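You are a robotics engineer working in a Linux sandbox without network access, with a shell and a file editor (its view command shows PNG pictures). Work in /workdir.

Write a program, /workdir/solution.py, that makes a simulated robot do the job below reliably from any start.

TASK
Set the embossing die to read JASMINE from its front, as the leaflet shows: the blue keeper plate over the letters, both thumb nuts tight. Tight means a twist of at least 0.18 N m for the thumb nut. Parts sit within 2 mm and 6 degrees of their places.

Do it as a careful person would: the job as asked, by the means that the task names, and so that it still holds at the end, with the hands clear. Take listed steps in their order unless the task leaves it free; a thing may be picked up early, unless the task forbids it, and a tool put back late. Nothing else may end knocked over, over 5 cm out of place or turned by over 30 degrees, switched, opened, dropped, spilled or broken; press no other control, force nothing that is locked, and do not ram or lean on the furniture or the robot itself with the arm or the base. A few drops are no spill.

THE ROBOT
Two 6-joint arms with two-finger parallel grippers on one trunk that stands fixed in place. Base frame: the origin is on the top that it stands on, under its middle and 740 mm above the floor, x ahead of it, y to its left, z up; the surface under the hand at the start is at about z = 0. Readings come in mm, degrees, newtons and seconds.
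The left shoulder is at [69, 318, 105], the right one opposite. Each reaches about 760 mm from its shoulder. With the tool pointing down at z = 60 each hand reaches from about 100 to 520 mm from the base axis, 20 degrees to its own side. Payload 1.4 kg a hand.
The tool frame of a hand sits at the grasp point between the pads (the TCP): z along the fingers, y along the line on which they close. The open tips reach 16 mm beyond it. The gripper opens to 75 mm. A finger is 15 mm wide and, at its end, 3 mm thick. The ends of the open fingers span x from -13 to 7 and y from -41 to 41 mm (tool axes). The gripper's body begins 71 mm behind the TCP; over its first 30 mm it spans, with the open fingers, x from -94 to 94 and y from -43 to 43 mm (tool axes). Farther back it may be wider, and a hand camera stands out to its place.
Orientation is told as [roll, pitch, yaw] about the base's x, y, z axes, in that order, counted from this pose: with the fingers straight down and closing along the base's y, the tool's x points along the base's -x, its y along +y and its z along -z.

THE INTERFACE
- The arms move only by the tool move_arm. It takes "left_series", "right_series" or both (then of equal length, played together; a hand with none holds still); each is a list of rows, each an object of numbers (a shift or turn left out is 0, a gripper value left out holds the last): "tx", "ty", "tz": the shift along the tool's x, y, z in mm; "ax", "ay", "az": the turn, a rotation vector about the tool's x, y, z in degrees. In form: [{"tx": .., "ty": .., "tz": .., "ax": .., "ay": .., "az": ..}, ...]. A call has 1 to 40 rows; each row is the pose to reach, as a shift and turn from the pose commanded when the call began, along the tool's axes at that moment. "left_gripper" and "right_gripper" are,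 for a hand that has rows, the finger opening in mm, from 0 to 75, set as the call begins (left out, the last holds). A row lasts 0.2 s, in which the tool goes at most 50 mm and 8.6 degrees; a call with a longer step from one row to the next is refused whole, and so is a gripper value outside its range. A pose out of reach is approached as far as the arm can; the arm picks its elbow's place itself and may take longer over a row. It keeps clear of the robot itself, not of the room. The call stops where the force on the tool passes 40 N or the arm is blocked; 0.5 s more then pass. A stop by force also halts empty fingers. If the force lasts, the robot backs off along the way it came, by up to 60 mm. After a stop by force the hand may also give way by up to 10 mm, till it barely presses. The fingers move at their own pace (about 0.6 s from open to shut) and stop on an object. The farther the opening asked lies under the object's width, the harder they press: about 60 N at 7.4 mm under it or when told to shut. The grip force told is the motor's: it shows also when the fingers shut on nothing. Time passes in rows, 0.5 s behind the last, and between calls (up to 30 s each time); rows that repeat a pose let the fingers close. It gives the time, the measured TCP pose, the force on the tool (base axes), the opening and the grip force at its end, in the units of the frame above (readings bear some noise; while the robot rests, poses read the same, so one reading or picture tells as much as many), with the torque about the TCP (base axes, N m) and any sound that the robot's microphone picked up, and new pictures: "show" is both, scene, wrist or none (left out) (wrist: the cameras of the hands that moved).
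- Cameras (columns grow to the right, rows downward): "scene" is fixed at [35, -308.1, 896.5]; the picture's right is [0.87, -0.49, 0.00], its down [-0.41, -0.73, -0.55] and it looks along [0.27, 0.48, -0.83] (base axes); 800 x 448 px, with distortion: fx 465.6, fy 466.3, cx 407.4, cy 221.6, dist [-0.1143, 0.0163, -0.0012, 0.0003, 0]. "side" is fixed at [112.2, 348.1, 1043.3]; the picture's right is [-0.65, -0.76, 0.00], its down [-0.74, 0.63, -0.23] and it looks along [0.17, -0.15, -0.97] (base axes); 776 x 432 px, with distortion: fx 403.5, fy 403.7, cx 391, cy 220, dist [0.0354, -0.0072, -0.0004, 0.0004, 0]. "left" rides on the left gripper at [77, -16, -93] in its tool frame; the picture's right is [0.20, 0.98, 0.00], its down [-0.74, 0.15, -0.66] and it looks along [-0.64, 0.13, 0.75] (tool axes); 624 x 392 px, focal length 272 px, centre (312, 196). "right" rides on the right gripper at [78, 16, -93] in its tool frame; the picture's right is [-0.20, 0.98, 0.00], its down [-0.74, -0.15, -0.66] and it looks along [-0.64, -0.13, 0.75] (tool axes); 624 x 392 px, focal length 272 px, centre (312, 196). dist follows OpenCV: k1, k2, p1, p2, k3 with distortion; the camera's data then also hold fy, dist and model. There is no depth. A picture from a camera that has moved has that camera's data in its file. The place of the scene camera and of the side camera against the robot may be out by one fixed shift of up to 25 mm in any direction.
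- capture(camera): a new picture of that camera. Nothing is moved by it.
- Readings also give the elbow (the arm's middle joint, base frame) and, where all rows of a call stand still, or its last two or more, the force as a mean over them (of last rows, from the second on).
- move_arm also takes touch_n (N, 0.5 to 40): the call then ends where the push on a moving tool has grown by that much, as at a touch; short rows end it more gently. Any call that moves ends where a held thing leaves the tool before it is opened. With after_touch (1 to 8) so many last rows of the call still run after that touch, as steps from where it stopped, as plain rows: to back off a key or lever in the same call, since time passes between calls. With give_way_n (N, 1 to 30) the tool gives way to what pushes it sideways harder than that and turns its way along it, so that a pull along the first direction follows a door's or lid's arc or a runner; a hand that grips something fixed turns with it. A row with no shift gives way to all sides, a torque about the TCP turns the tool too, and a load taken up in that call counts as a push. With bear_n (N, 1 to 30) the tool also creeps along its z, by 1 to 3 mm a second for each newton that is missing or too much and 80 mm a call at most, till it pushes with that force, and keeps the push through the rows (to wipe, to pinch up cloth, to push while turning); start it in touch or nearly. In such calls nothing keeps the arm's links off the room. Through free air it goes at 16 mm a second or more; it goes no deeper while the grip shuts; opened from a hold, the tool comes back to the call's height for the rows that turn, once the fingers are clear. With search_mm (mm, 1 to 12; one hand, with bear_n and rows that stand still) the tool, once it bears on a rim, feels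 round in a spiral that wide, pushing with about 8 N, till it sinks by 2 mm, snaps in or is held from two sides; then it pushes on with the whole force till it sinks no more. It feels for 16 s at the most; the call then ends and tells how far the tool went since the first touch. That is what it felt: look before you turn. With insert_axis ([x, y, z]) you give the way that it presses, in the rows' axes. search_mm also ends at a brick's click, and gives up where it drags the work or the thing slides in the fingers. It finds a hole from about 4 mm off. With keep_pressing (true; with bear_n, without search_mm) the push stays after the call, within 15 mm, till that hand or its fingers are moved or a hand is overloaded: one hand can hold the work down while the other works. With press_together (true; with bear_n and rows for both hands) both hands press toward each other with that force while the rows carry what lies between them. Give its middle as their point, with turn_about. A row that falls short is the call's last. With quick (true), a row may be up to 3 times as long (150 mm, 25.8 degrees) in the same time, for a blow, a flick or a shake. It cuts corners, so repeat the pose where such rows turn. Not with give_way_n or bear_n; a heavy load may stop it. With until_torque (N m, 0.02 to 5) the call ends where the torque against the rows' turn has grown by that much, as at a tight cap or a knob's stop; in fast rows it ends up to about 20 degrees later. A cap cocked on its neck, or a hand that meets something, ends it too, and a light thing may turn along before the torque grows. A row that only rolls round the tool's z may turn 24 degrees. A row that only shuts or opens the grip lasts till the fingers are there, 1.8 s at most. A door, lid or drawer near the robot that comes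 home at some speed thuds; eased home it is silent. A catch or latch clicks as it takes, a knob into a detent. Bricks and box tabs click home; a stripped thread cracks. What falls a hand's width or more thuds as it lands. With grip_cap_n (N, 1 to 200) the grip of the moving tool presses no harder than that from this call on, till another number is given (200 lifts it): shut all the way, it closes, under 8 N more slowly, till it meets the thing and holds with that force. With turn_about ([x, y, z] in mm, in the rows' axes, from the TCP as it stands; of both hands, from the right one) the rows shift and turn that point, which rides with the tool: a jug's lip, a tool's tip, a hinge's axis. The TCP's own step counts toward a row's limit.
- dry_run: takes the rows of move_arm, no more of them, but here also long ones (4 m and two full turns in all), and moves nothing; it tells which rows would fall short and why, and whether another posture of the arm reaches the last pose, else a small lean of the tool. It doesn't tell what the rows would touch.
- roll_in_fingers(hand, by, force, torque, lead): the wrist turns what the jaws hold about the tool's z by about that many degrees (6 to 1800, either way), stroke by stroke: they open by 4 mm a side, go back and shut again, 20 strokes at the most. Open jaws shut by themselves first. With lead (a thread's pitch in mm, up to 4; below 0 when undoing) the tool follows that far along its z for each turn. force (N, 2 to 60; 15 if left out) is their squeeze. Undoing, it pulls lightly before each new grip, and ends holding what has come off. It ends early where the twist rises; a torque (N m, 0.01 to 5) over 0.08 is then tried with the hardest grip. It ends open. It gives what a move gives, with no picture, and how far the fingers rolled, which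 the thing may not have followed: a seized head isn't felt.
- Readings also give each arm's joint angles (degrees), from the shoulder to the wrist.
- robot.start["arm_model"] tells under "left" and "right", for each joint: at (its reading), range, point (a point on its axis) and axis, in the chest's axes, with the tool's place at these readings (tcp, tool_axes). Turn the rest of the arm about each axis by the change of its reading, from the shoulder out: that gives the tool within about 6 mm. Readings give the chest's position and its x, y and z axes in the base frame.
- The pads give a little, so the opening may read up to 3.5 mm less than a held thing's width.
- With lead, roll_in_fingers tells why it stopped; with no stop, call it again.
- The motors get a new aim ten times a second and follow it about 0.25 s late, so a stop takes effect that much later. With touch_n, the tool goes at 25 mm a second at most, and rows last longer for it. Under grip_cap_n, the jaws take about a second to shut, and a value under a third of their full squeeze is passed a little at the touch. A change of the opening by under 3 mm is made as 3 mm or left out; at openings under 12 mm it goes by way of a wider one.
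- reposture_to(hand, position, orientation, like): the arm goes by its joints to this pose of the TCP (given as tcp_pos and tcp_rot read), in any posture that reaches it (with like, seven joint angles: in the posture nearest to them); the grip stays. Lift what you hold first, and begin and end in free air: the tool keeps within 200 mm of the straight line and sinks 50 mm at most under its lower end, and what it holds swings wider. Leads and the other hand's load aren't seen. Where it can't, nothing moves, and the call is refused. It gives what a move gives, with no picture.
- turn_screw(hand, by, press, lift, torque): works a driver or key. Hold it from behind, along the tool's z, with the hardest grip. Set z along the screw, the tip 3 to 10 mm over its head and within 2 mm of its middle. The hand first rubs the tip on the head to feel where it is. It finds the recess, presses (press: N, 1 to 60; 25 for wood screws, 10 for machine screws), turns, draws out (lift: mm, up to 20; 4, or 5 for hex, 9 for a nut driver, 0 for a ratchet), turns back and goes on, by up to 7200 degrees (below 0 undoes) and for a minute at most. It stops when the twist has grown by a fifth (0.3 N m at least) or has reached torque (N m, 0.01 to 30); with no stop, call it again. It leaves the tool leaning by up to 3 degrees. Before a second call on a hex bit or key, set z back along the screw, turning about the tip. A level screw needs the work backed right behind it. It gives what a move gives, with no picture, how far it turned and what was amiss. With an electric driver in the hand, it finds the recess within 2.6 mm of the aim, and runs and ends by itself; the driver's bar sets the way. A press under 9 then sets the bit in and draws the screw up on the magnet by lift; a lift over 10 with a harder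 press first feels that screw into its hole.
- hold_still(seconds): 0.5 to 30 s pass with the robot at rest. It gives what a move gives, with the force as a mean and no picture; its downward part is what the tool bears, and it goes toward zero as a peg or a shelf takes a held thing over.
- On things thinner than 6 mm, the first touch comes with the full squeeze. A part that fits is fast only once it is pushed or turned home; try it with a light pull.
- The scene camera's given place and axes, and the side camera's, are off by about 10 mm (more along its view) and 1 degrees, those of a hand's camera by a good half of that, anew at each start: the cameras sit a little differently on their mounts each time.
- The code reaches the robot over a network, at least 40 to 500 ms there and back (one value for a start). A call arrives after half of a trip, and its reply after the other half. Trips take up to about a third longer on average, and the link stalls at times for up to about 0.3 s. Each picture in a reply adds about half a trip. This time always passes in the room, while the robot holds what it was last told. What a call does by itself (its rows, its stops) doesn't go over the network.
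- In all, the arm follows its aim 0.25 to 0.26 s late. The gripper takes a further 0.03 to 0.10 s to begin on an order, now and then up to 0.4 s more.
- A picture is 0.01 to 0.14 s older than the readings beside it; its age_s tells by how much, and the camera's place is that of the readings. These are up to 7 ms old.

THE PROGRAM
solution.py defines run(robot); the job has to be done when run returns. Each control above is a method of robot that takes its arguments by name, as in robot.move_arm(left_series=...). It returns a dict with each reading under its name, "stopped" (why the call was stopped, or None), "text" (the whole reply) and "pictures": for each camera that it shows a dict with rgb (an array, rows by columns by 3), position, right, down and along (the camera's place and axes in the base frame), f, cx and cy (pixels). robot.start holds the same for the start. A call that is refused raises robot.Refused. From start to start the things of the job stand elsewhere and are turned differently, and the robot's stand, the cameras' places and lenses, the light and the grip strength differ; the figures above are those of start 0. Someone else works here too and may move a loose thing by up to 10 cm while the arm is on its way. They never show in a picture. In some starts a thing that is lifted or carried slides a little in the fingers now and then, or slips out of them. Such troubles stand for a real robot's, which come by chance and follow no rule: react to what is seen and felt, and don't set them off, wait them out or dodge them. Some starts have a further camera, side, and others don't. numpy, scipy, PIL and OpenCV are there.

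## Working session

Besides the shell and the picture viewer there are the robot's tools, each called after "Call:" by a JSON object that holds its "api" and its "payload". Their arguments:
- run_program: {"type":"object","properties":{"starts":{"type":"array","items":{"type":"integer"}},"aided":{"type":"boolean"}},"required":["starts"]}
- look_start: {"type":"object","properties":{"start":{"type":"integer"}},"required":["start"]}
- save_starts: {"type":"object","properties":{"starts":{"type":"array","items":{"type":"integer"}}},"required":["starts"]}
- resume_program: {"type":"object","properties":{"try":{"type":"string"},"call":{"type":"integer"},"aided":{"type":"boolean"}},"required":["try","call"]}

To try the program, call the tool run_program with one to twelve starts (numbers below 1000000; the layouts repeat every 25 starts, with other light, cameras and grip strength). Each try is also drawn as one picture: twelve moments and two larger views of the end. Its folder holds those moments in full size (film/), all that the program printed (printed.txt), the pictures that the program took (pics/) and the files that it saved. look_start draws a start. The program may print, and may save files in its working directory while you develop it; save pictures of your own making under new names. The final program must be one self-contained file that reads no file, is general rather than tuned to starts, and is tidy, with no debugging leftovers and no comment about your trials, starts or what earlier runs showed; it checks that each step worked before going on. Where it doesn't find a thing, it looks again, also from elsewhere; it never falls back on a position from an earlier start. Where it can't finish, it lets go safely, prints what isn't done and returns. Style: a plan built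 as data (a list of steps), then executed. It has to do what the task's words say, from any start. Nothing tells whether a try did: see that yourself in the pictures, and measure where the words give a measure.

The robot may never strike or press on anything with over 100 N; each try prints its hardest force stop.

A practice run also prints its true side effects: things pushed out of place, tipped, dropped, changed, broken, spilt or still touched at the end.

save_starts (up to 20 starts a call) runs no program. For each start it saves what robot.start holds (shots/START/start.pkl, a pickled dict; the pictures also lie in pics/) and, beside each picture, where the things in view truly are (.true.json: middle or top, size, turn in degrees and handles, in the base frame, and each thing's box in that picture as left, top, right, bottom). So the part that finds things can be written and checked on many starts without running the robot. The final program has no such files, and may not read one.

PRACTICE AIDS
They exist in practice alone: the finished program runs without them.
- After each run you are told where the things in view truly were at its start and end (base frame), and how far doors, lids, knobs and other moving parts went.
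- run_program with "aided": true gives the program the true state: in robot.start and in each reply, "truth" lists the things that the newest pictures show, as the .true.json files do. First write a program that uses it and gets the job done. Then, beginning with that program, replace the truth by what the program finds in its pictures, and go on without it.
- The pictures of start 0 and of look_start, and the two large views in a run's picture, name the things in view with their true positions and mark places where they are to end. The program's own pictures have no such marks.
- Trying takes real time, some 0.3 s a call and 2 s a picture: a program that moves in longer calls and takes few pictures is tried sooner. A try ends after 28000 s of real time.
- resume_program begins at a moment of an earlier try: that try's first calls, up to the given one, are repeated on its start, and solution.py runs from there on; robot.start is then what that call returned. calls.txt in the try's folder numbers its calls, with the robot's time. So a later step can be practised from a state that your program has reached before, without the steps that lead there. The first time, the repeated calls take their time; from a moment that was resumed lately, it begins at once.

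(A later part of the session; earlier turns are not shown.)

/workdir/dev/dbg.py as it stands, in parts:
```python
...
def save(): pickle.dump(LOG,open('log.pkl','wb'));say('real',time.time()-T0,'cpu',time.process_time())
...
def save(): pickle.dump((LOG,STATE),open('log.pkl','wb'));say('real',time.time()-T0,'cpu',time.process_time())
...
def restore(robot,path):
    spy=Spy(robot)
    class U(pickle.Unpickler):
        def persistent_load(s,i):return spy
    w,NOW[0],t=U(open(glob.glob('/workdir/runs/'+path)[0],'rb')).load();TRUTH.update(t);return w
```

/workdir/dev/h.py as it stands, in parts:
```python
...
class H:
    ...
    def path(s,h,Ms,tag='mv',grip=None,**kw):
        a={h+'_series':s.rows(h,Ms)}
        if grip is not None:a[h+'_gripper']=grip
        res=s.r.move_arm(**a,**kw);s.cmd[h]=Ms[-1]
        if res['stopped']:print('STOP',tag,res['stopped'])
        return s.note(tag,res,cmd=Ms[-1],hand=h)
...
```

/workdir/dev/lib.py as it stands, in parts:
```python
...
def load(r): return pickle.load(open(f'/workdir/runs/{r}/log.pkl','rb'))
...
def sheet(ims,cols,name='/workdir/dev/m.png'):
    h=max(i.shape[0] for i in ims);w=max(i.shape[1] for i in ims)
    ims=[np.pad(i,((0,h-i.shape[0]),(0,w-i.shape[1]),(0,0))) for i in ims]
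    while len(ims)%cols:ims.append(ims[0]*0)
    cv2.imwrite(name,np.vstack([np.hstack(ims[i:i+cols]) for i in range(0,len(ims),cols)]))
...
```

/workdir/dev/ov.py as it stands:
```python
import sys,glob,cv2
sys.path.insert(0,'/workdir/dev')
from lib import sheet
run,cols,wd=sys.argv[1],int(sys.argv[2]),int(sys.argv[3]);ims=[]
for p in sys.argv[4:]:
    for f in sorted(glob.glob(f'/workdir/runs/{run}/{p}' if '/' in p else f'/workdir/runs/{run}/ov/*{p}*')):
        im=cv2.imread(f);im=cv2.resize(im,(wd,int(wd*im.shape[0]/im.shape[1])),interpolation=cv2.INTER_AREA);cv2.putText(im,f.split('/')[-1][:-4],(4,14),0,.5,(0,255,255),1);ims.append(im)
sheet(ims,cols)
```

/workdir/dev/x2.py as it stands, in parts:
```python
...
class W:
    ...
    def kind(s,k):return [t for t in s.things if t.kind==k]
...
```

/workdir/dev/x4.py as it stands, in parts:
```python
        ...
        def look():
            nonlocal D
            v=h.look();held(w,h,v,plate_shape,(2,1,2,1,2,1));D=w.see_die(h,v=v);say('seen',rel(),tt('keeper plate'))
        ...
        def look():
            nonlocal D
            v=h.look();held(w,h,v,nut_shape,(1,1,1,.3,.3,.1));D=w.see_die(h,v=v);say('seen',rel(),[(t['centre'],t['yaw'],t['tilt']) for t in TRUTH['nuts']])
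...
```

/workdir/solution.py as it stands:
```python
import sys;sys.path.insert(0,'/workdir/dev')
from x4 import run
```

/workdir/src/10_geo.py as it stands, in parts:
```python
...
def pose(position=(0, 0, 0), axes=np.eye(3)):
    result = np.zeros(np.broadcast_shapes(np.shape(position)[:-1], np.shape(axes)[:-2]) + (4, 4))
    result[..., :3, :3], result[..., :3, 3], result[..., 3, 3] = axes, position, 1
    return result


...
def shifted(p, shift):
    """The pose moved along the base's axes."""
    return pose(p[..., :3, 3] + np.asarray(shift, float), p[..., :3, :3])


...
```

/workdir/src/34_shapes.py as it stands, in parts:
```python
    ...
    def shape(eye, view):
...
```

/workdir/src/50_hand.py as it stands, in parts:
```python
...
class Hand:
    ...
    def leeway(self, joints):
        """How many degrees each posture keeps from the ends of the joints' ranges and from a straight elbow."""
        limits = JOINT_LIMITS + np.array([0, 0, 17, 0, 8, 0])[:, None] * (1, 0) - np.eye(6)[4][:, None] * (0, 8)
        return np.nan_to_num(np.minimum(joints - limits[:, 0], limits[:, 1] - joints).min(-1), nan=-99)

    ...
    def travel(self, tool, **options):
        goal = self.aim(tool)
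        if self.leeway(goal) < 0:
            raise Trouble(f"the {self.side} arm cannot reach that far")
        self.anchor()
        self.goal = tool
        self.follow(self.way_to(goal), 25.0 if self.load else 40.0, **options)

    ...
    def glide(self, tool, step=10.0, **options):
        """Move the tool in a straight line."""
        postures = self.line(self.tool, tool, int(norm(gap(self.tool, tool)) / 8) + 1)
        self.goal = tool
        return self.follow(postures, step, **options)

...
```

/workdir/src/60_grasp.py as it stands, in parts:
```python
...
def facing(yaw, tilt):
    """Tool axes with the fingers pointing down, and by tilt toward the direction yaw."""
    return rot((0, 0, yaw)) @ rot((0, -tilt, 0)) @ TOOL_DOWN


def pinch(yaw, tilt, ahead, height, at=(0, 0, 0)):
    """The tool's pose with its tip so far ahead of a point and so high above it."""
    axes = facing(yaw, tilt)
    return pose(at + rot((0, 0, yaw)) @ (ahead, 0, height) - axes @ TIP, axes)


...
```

View /workdir/dev/m.png

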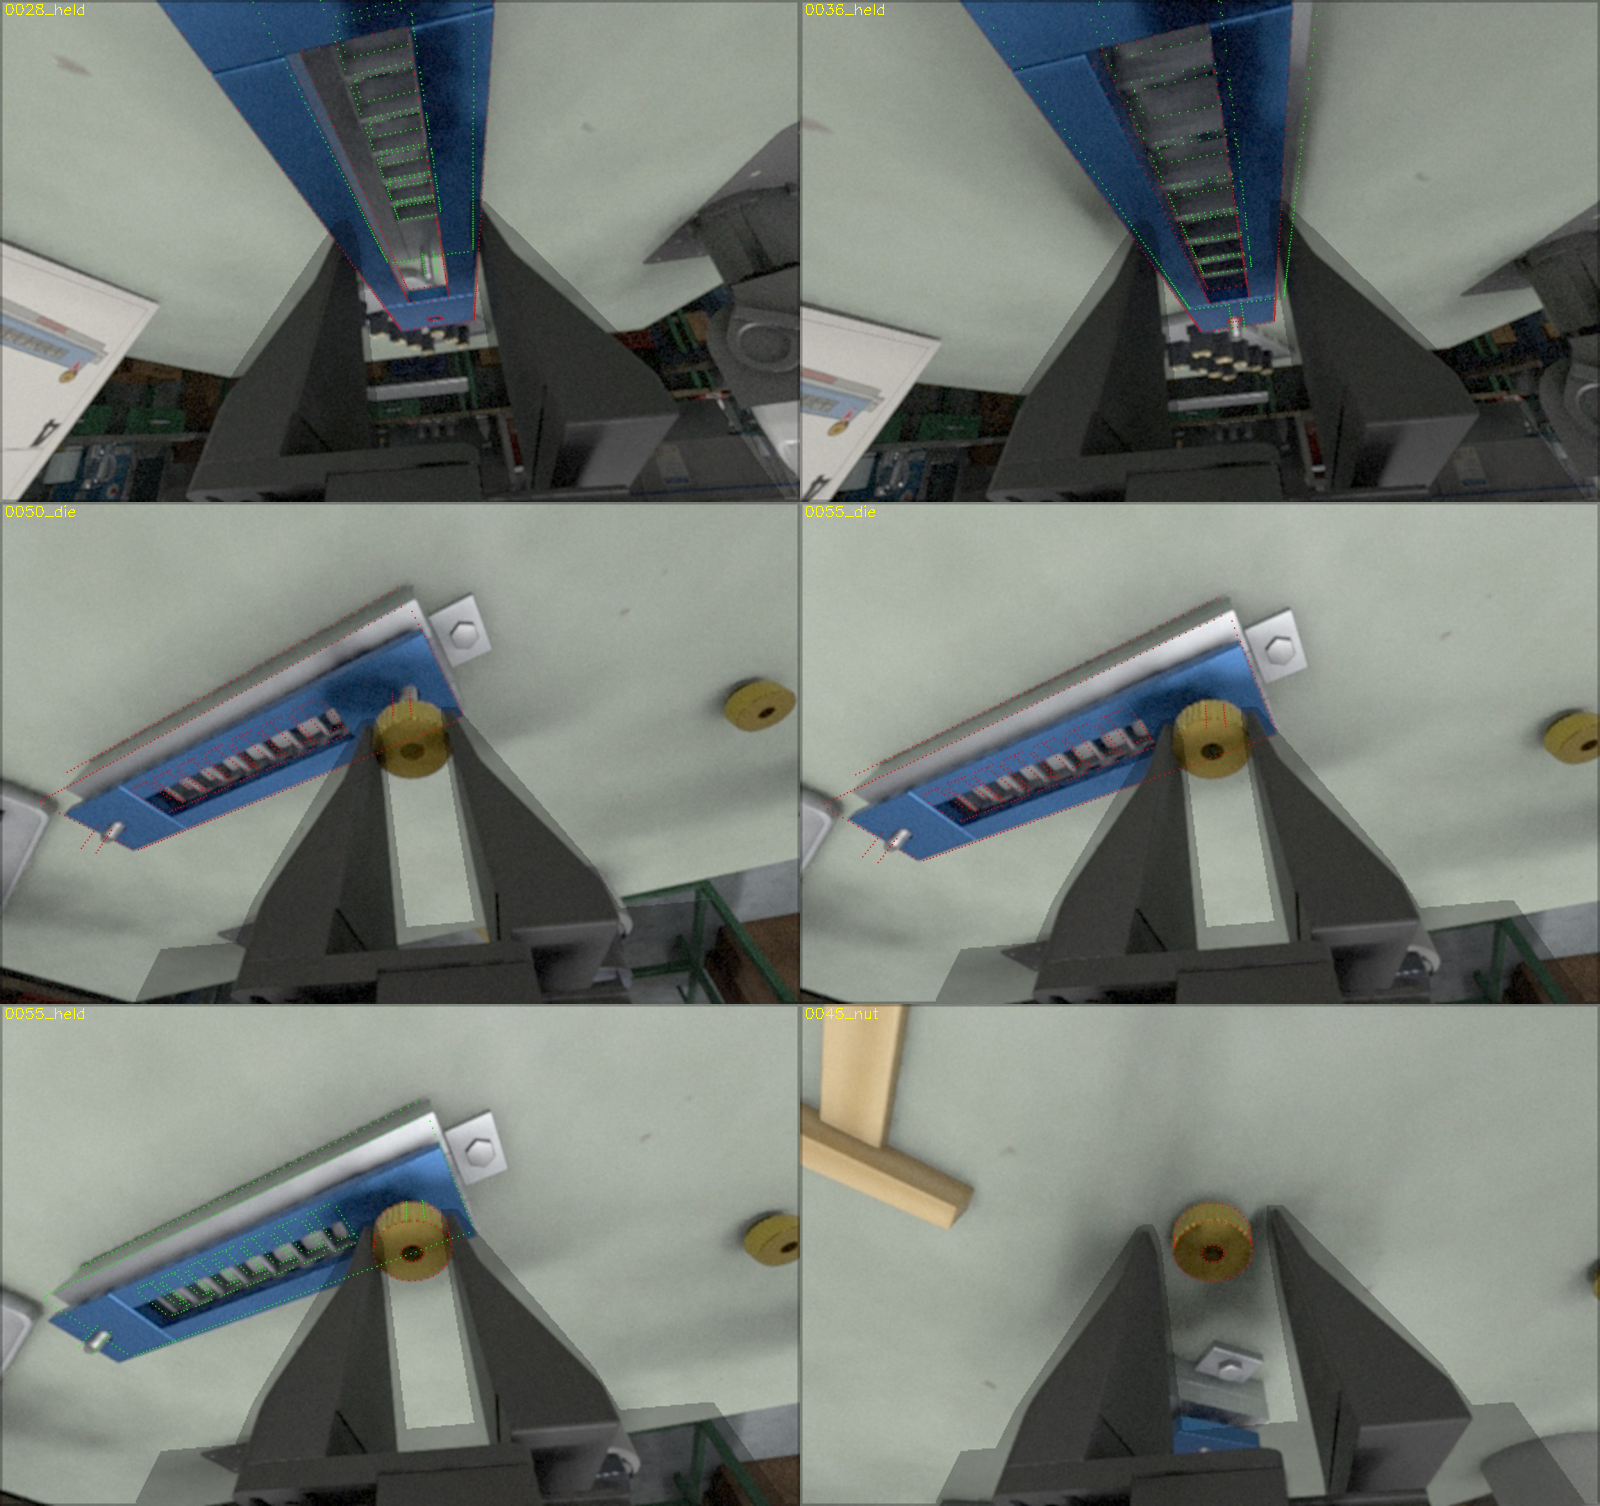

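View /workdir/runs/013_start0/film.png

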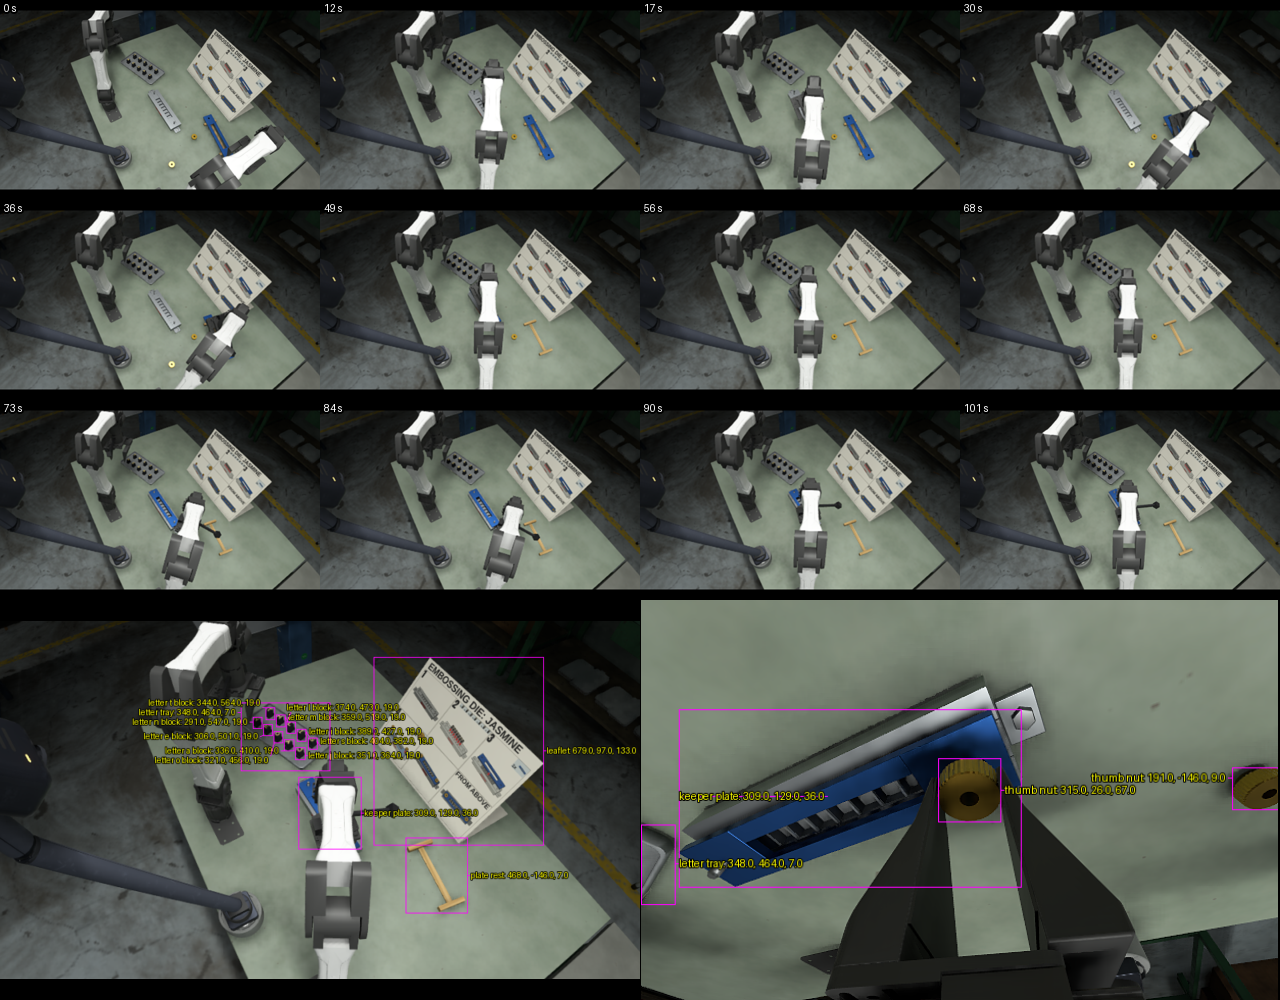

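```bash
cd /workdir; cat > dev/x5.py <<'E'
from x4 import *
def run(robot):
    w=restore(robot,'013_start0/ck_plate_39.pkl');h=w.R;D=w.die.pose
    try:
        p=w.kind('plate')[0];p.pose=D@pose((0,0,8))
        # side looks
        T=D@pinch(-120+90+180,45,0,70,np.array([106,0,0.]))
        for yaw in (180,150,120):
            T=D@pinch(yaw,40,-40,40,np.array([106,0,0.]))
            if h.leeway(h.aim(T))>1:h.travel(T,opening=75);h.look();say(yaw,tt('keeper plate'))
        T=D@pinch(180,20,0,16,np.array([85,0,0.]))
        h.travel(shifted(T,25*UP),opening=6)
        for z in (0,-8,-16,-24):
            h.glide(shifted(T,z*UP),4);h.look();say(z,gap(T,h.tool),h.force,tt('keeper plate'))
        h.glide(shifted(T,30*UP));h.look();say(tt('keeper plate'))
    finally:save()
E
sed -i 's/x4/x5/' solution.py; head -45 runs/013_start0/calls.txt | cut -c1-150 | tail -10
```

```text
36 66.4 s move_arm
37 67.8 s move_arm
38 69.7 s move_arm
39 70.5 s move_arm
40 73.1 s move_arm
41 74.0 s move_arm
42 75.9 s move_arm
43 79.0 s move_arm
44 82.1 s move_arm
45 83.0 s move_arm
```

Call:
{"api": "resume_program", "payload": {"try": "013_start0", "call": 39, "aided": true}}

```text
start 0: the program ran to its end; ended at 98 s after 17 calls; force stops 0; side effects: none; picture: runs/014_start0/film.png
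truly, at the start (base frame, mm): letter j block middle [351.0, 364.0, 19.0], turned -72.0 degrees; letter a block middle [336.0, 410.0, 19.0], turned -72.0 degrees; letter s block middle [404.0, 382.0, 19.0], turned -72.0 degrees; letter m block middle [359.0, 519.0, 19.0], turned -72.0 degrees; letter i block middle [389.0, 427.0, 19.0], turned -72.0 degrees; letter n block middle [291.0, 547.0, 19.0], turned -72.0 degrees; letter e block middle [306.0, 501.0, 19.0], turned -72.0 degrees; keeper plate middle [468.0, -146.0, 18.0], turned -100.0 degrees; thumb nut middle [362.0, -86.0, 9.0], turned 113.0 degrees; thumb nut middle [191.0, -146.0, 9.0], turned 150.0 degrees; letter t block middle [344.0, 564.0, 19.0], turned -72.0 degrees; plate rest middle [468.0, -146.0, 7.0], turned -100.0 degrees; letter o block middle [321.0, 456.0, 19.0], turned -72.0 degrees; letter tray middle [348.0, 464.0, 7.0], turned -72.0 degrees; letter l block middle [374.0, 473.0, 19.0], turned -72.0 degrees
truly, at the end (base frame, mm): letter j block middle [351.0, 364.0, 19.0], turned -72.0 degrees; letter a block middle [336.0, 410.0, 19.0], turned -72.0 degrees; letter s block middle [404.0, 382.0, 19.0], turned -72.0 degrees; letter m block middle [359.0, 519.0, 19.0], turned -72.0 degrees; letter i block middle [389.0, 427.0, 19.0], turned -72.0 degrees; letter n block middle [291.0, 547.0, 19.0], turned -72.0 degrees; letter e block middle [306.0, 501.0, 19.0], turned -72.0 degrees; keeper plate middle [309.0, 129.0, 36.0], turned -90.0 degrees; thumb nut middle [362.0, -86.0, 9.0], turned 113.0 degrees; thumb nut middle [191.0, -146.0, 9.0], turned 150.0 degrees; letter o block middle [321.0, 456.0, 19.0], turned -72.0 degrees; letter tray middle [348.0, 464.0, 7.0], turned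 -72.0 degrees; letter l block middle [374.0, 473.0, 19.0], turned -72.0 degrees; letter t block middle [344.0, 564.0, 19.0], turned -72.0 degrees; plate rest middle [468.0, -146.0, 7.0], turned -100.0 degrees; leaflet middle [679.0, 97.0, 133.0], turned -91.0 degrees
```

```bash
cd /workdir; cat runs/014_start0/out.txt; ls runs/014_start0/pics | grep png; python3 dev/ov.py 014_start0 2 800 'pics/0*right.png'
```

```text
[41|74s] 180 ([309.0, 129.0, 36.0], -90.0, 1, [32.0, 40.0])
[43|77s] 150 ([309.0, 129.0, 36.0], -90.0, 1, [32.0, 40.0])
[45|80s] 120 ([309.0, 129.0, 36.0], -90.0, 1, [32.0, 40.0])
[48|86s] 0 [-1.84  0.84  5.17  0.48 -0.41  0.18] [-0.2 -0.1  0.3] ([309.0, 129.0, 36.0], -90.0, 1, [32.0, 40.0])
[50|88s] -8 [-0.3   1.43  0.62  0.74 -0.67  0.05] [-1.5 -0.1  4.2] ([309.0, 129.0, 36.0], -90.0, 0, [32.0, 40.0])
[52|91s] -16 [-0.44  1.4   0.21  1.05 -0.83  0.08] [-0.6 -0.1  7. ] ([309.0, 129.0, 36.0], -90.0, 1, [32.0, 40.0])
[54|95s] -24 [-0.84  1.54 -0.26  1.36 -1.    0.12] [-0.9 -1.3  9.8] ([309.0, 129.0, 36.0], -90.0, 1, [32.0, 40.0])
[56|98s] ([309.0, 129.0, 36.0], -90.0, 1, [31.0, 41.0])
[56|98s] real 80.49982571601868 cpu 0.658109039
051_right.png
054_right.png
056_right.png
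059_right.png
063_right.png
065_right.png
068_right.png
070_right.png
073_right.png
```

View /workdir/dev/m.png

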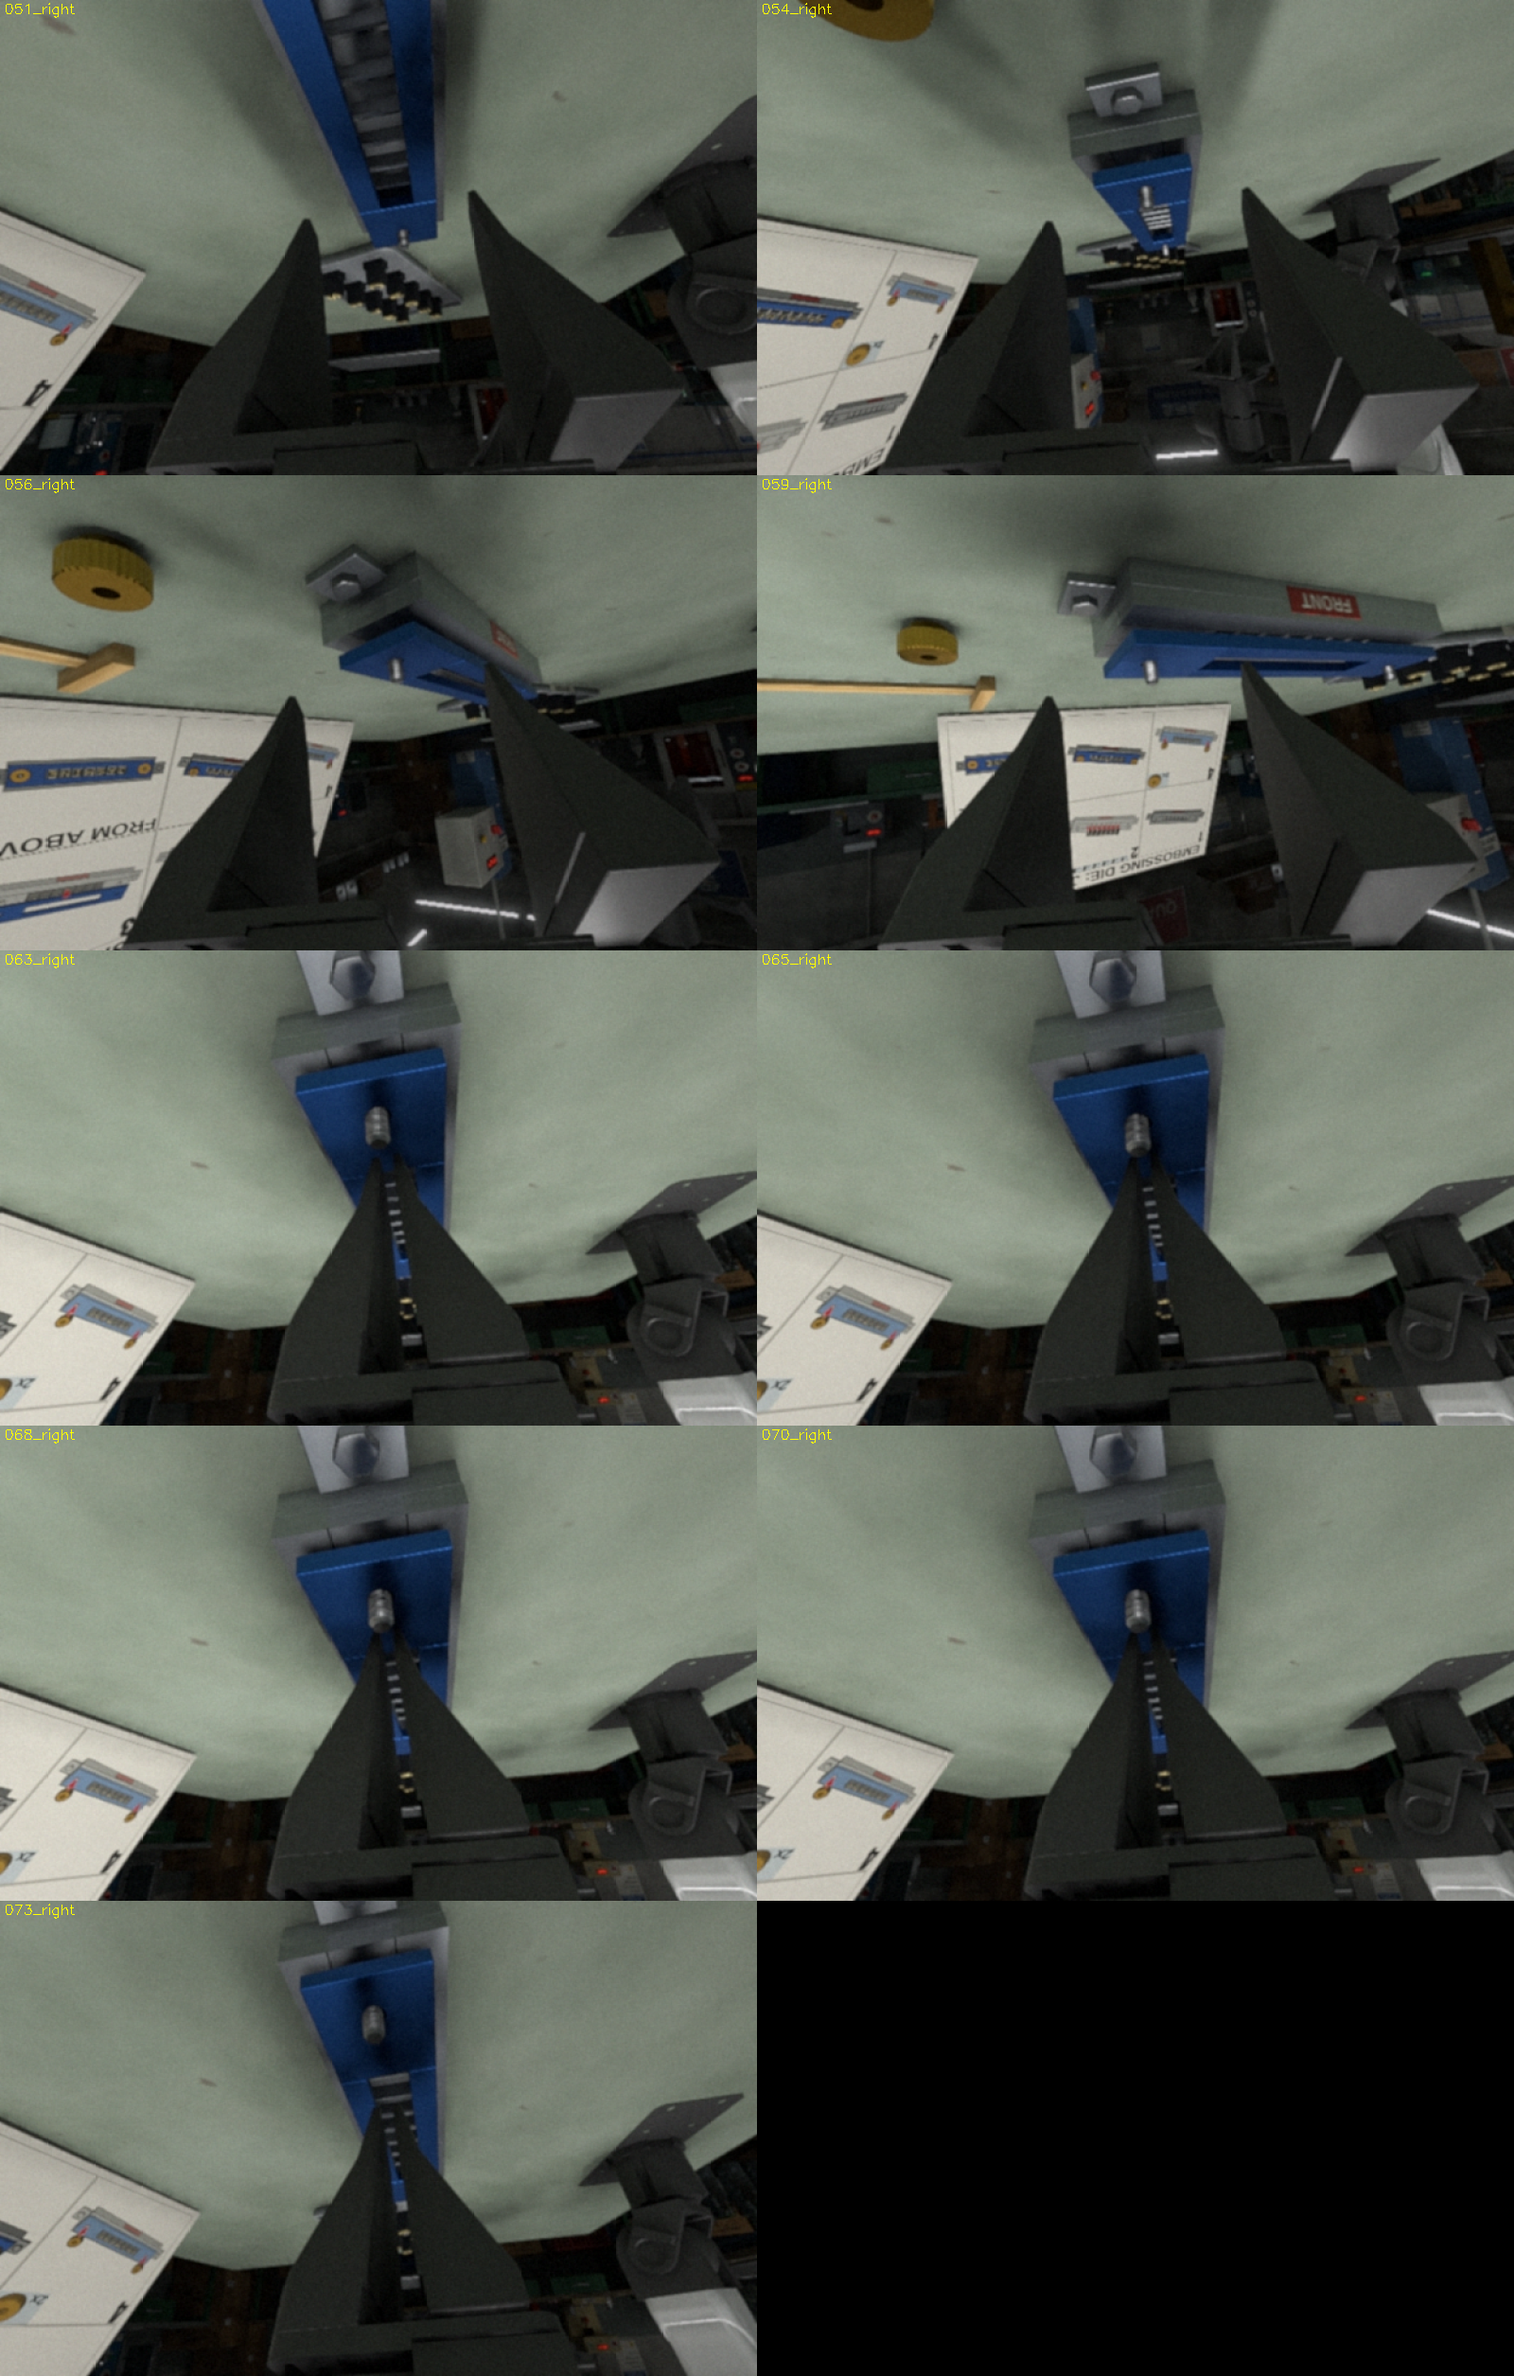

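```bash
cd /workdir; ls runs/013_start0/pics | grep right.png | tr '\n' ' '; python3 - <<'E'
import sys;sys.path.insert(0,'dev')
from lib import *
ims=[]
for f,b in (('013_start0/pics/018_right.png',None),('013_start0/pics/020_right.png',None),('014_start0/pics/059_right.png',(260,60,420,190)),('014_start0/pics/056_right.png',(240,50,400,180))):
    im=cv2.imread('runs/'+f)
    if b: im=im[b[1]:b[3],b[0]:b[2]]
    im=cv2.resize(im,(780,int(780*im.shape[0]/im.shape[1])),interpolation=cv2.INTER_CUBIC);ims.append((255*(im/255)**.6).astype(np.uint8))
sheet(ims,2)
E
```

```text
000_right.png 007_right.png 010_right.png 013_right.png 016_right.png 018_right.png 021_right.png 024_right.png 029_right.png 033_right.png 036_right.png 041_right.png 044_right.png 046_right.png 050_right.png 053_right.png 058_right.png 062_right.png 065_right.png 069_right.png 071_right.png [ WARN:0@0.323] global loadsave.cpp:275 findDecoder imread_('runs/013_start0/pics/020_right.png'): can't open/read file: check file path/integrity
Traceback (most recent call last):
  File "<stdin>", line 7, in <module>
AttributeError: 'NoneType' object has no attribute 'shape'
```

View /workdir/dev/m.png

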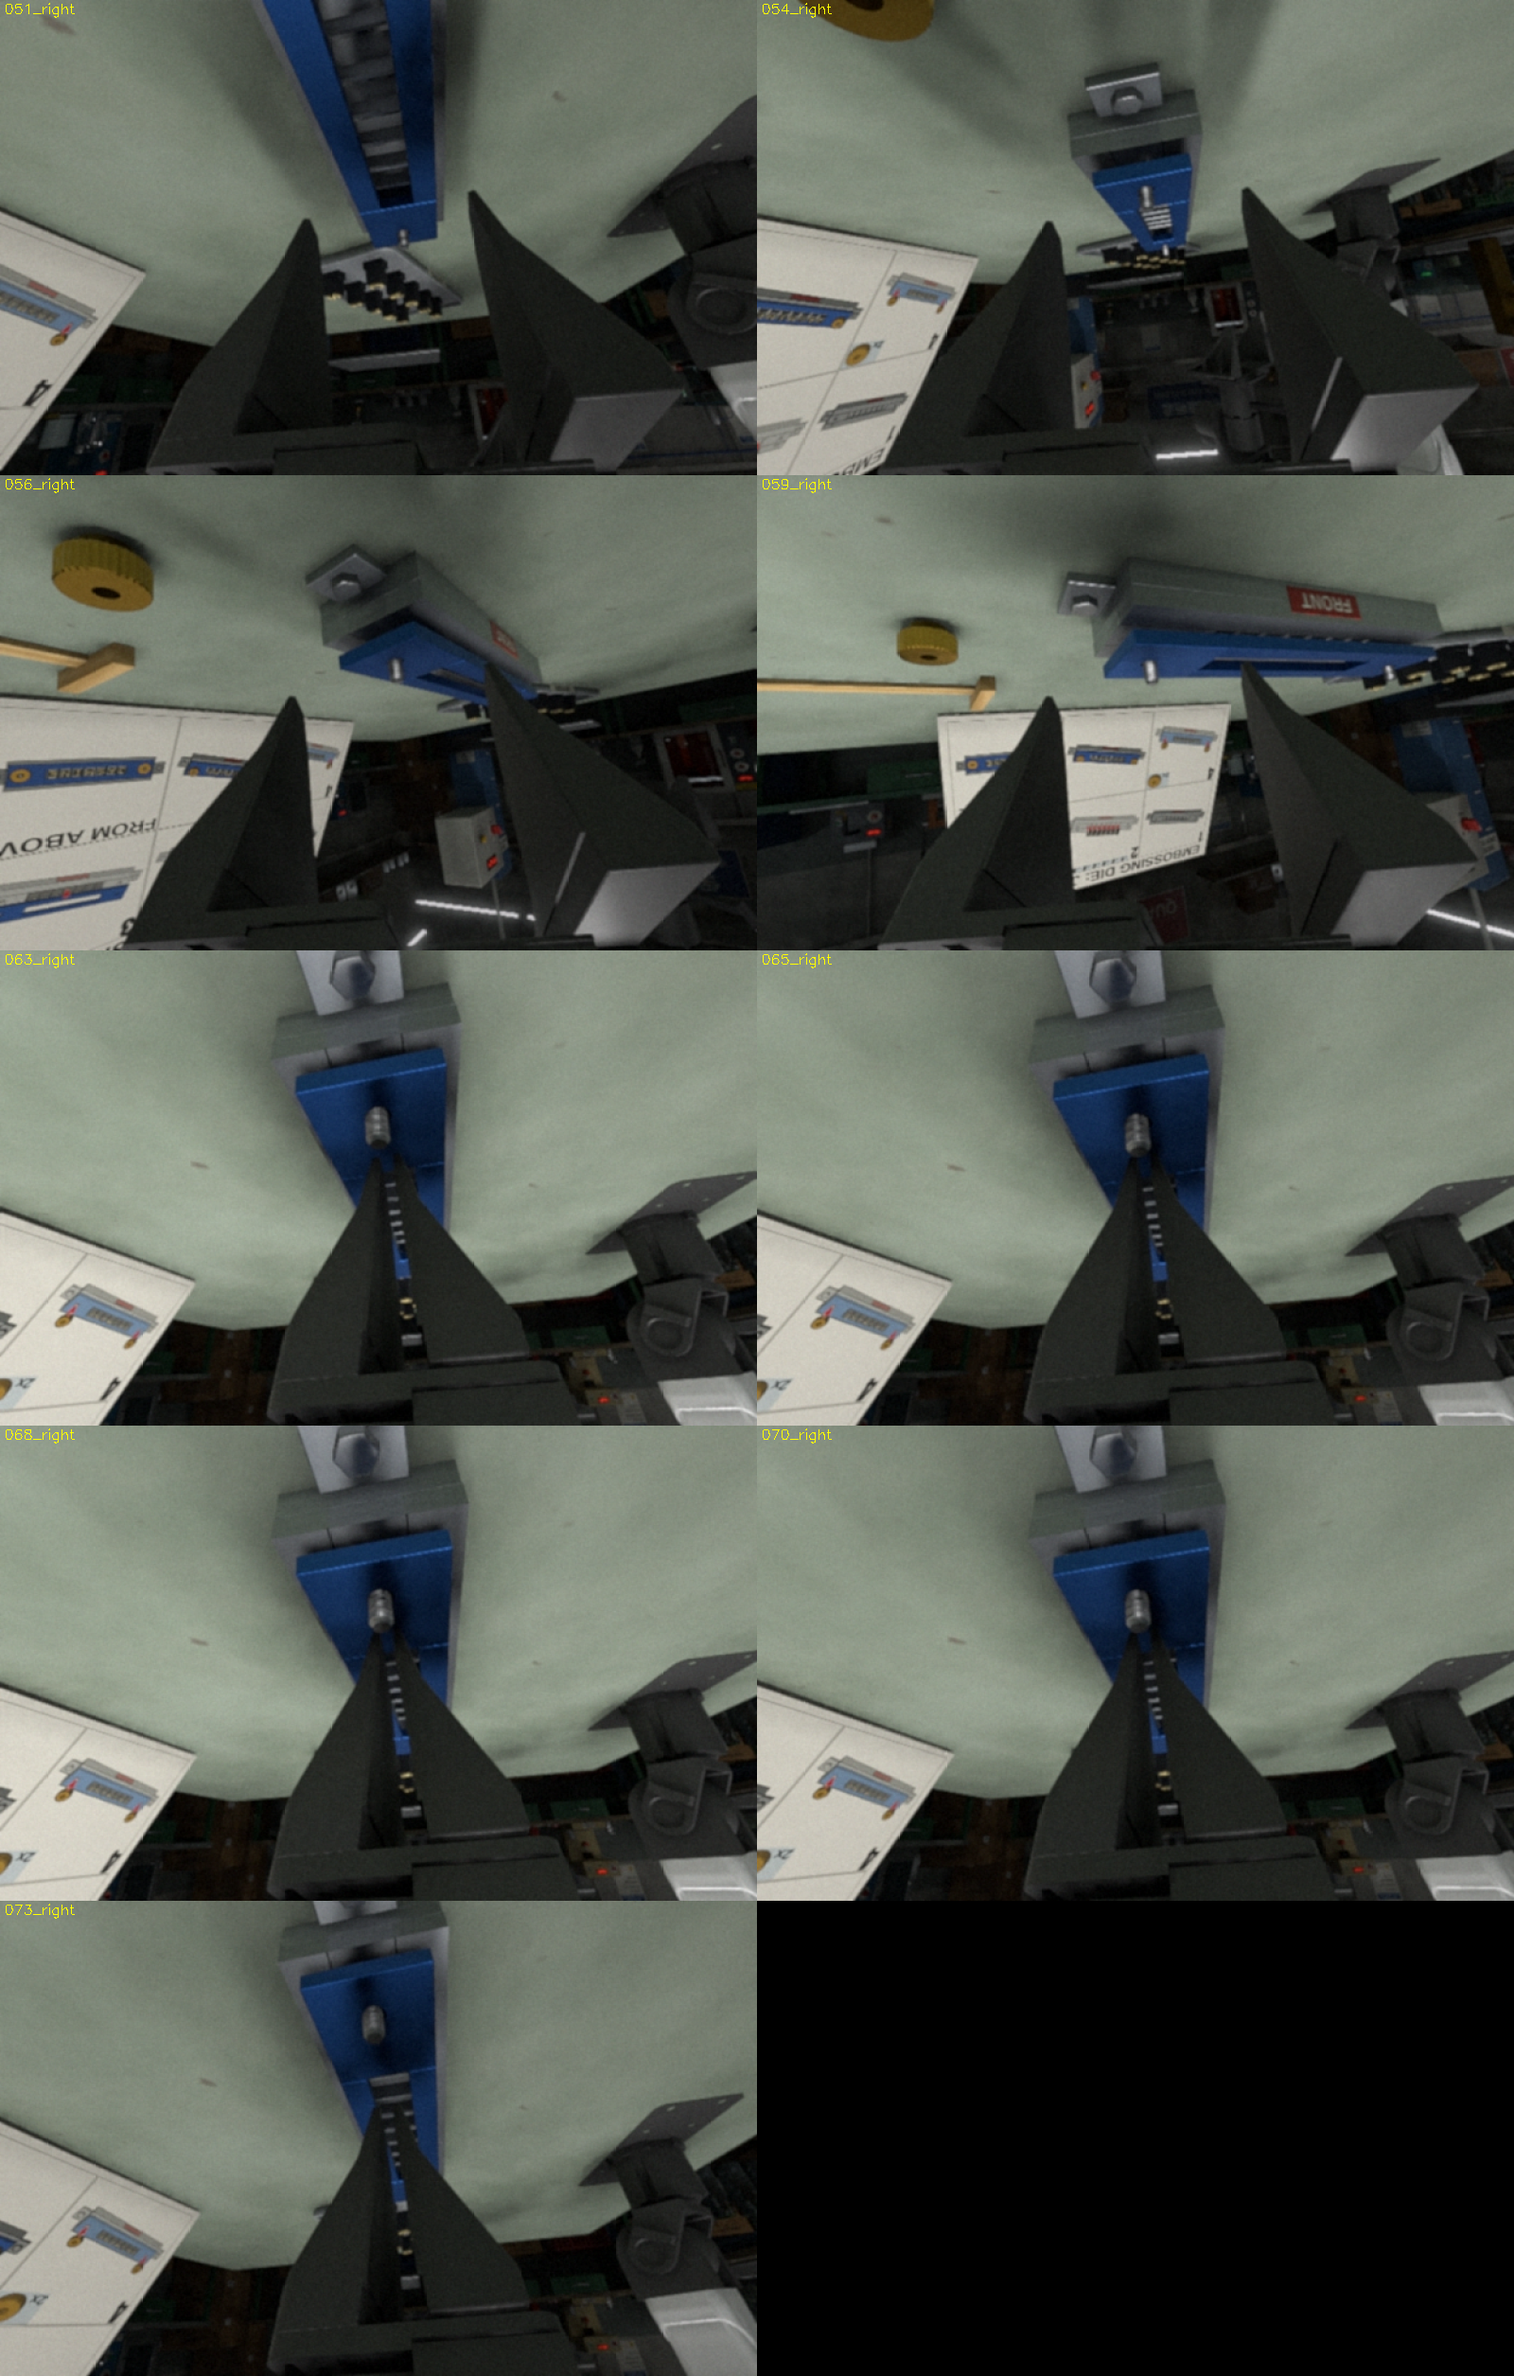

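```bash
cd /workdir; rm dev/m.png; python3 - <<'E'
import sys;sys.path.insert(0,'dev')
from lib import *
ims=[]
for f,b in (('013_start0/pics/018_right.png',(120,0,520,260)),('013_start0/pics/021_right.png',(120,0,520,260)),('014_start0/pics/059_right.png',(260,60,420,190)),('014_start0/pics/056_right.png',(240,50,400,180))):
    im=cv2.imread('runs/'+f)
    if b: im=im[b[1]:b[3],b[0]:b[2]]
    im=cv2.resize(im,(600,int(600*im.shape[0]/im.shape[1])),interpolation=cv2.INTER_CUBIC);ims.append((255*(im/255)**.6).astype(np.uint8))
sheet(ims,2)
E
```

```text
(no output)
```

View /workdir/dev/m.png

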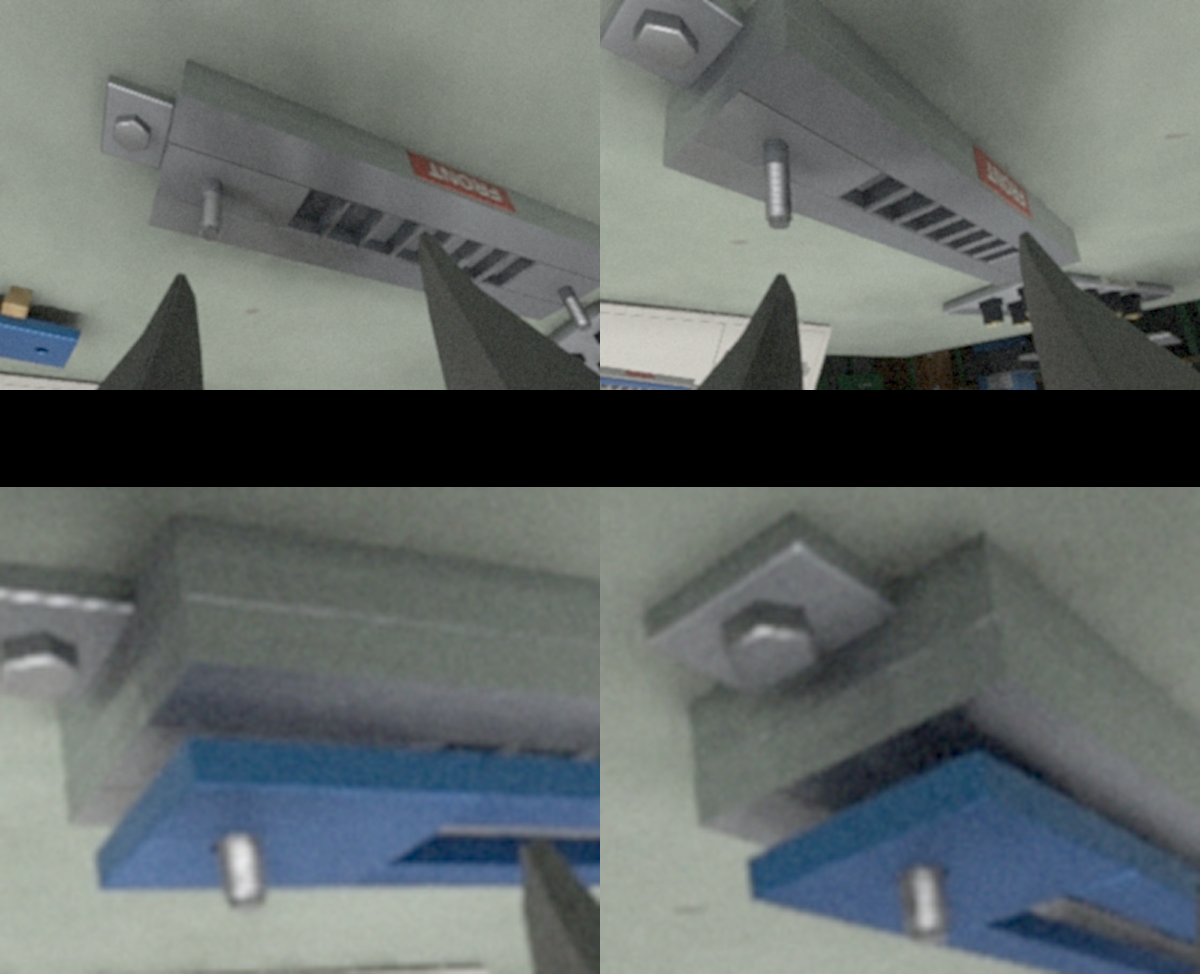

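```bash
cd /workdir; python3 -c "
import json
d=json.load(open('shots/0/pics/000_scene.true.json'))
print(d.keys())
for k in d:
    if k!='things':print(k,d[k])
for t in d['things']:
    if 'letter' not in t['name'] or ' j ' in t['name']:print(t)
"; cat > dev/x5.py <<'E'
from x4 import *
def run(robot):
    w=restore(robot,'013_start0/ck_plate_39.pkl');h=w.R;D=w.die.pose
    try:
        p=w.kind('plate')[0];p.pose=D@pose((0,0,8))
        for pos,yaw,tilt in (((560,-10,170),20,20),((560,-30,230),15,25),((540,60,200),25,25)):
            T=pose(pos,facing(yaw,tilt))
            try:h.travel(T,opening=75);h.look()
            except Trouble as e:say(e)
    finally:save()
E
```

```text
dict_keys(['time_s', 'things'])
time_s 0.0
{'name': 'letter j block', 'centre': [351.0, 364.0, 19.0], 'size': [16.0, 24.0, 30.0], 'yaw': -72.0, 'tilt': 0, 'foot_top_z': [4.0, 34.0], 'box': [369, 158, 381, 173]}
{'name': 'keeper plate', 'centre': [468.0, -146.0, 18.0], 'size': [248.0, 48.0, 8.0], 'yaw': -100.0, 'tilt': 0, 'foot_top_z': [14.0, 22.0], 'box': [507, 258, 585, 368]}
{'name': 'thumb nut', 'centre': [362.0, -86.0, 9.0], 'size': [29.0, 29.0, 18.0], 'yaw': 113.0, 'tilt': 0, 'foot_top_z': [0.0, 18.0], 'box': [478, 308, 493, 324]}
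{'name': 'thumb nut', 'centre': [191.0, -146.0, 9.0], 'size': [29.0, 29.0, 18.0], 'yaw': 150.0, 'tilt': 0, 'foot_top_z': [0.0, 18.0], 'box': [421, 377, 437, 394]}
{'name': 'plate rest', 'centre': [468.0, -146.0, 7.0], 'size': [182.0, 72.0, 14.0], 'yaw': -100.0, 'tilt': 0, 'foot_top_z': [0.0, 14.0], 'box': [507, 272, 564, 364]}
```

Call:
{"api": "resume_program", "payload": {"try": "013_start0", "call": 39, "aided": true}}

```text
start 0: the program ran to its end; ended at 71 s after 0 calls; force stops 0; side effects: none; picture: runs/015_start0/film.png
truly, at the start (base frame, mm): letter j block middle [351.0, 364.0, 19.0], turned -72.0 degrees; letter a block middle [336.0, 410.0, 19.0], turned -72.0 degrees; letter s block middle [404.0, 382.0, 19.0], turned -72.0 degrees; letter m block middle [359.0, 519.0, 19.0], turned -72.0 degrees; letter i block middle [389.0, 427.0, 19.0], turned -72.0 degrees; letter n block middle [291.0, 547.0, 19.0], turned -72.0 degrees; letter e block middle [306.0, 501.0, 19.0], turned -72.0 degrees; keeper plate middle [468.0, -146.0, 18.0], turned -100.0 degrees; thumb nut middle [362.0, -86.0, 9.0], turned 113.0 degrees; thumb nut middle [191.0, -146.0, 9.0], turned 150.0 degrees; letter t block middle [344.0, 564.0, 19.0], turned -72.0 degrees; plate rest middle [468.0, -146.0, 7.0], turned -100.0 degrees; letter o block middle [321.0, 456.0, 19.0], turned -72.0 degrees; letter tray middle [348.0, 464.0, 7.0], turned -72.0 degrees; letter l block middle [374.0, 473.0, 19.0], turned -72.0 degrees
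truly, at the end (base frame, mm): letter j block middle [351.0, 364.0, 19.0], turned -72.0 degrees; letter a block middle [336.0, 410.0, 19.0], turned -72.0 degrees; letter s block middle [404.0, 382.0, 19.0], turned -72.0 degrees; letter m block middle [359.0, 519.0, 19.0], turned -72.0 degrees; letter i block middle [389.0, 427.0, 19.0], turned -72.0 degrees; letter n block middle [291.0, 547.0, 19.0], turned -72.0 degrees; letter e block middle [306.0, 501.0, 19.0], turned -72.0 degrees; keeper plate middle [309.0, 129.0, 36.0], turned -90.0 degrees; thumb nut middle [362.0, -86.0, 9.0], turned 113.0 degrees; thumb nut middle [191.0, -146.0, 9.0], turned 150.0 degrees; letter o block middle [321.0, 456.0, 19.0], turned -72.0 degrees; letter tray middle [348.0, 464.0, 7.0], turned -72.0 degrees; letter l block middle [374.0, 473.0, 19.0], turned -72.0 degrees; letter t block middle [344.0, 564.0, 19.0], turned -72.0 degrees; plate rest middle [468.0, -146.0, 7.0], turned -100.0 degrees; leaflet middle [679.0, 97.0, 133.0], turned -91.0 degrees
```

```bash
cd /workdir; cat runs/015_start0/out.txt; cat > dev/x5.py <<'E'
from x4 import *
def run(robot):
    w=restore(robot,'013_start0/ck_plate_39.pkl');h=w.R;D=w.die.pose
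    try:
        p=w.kind('plate')[0];p.pose=D@pose((0,0,8))
        for pos,yaw,tilt in (((570,0,150),20,45),((570,-10,220),15,45),((540,70,130),25,50),((550,70,200),25,50)):
            T=pose(pos,facing(yaw,tilt));say(h.leeway(h.aim(T)))
            try:h.travel(T,opening=75);h.look()
            except Trouble as e:say(e)
    finally:save()
E
```

```text
[39|0s] the right arm cannot reach that far
[39|0s] the right arm cannot reach that far
[39|0s] the right arm cannot reach that far
[39|0s] real 0.5423009395599365 cpu 0.424431056
```

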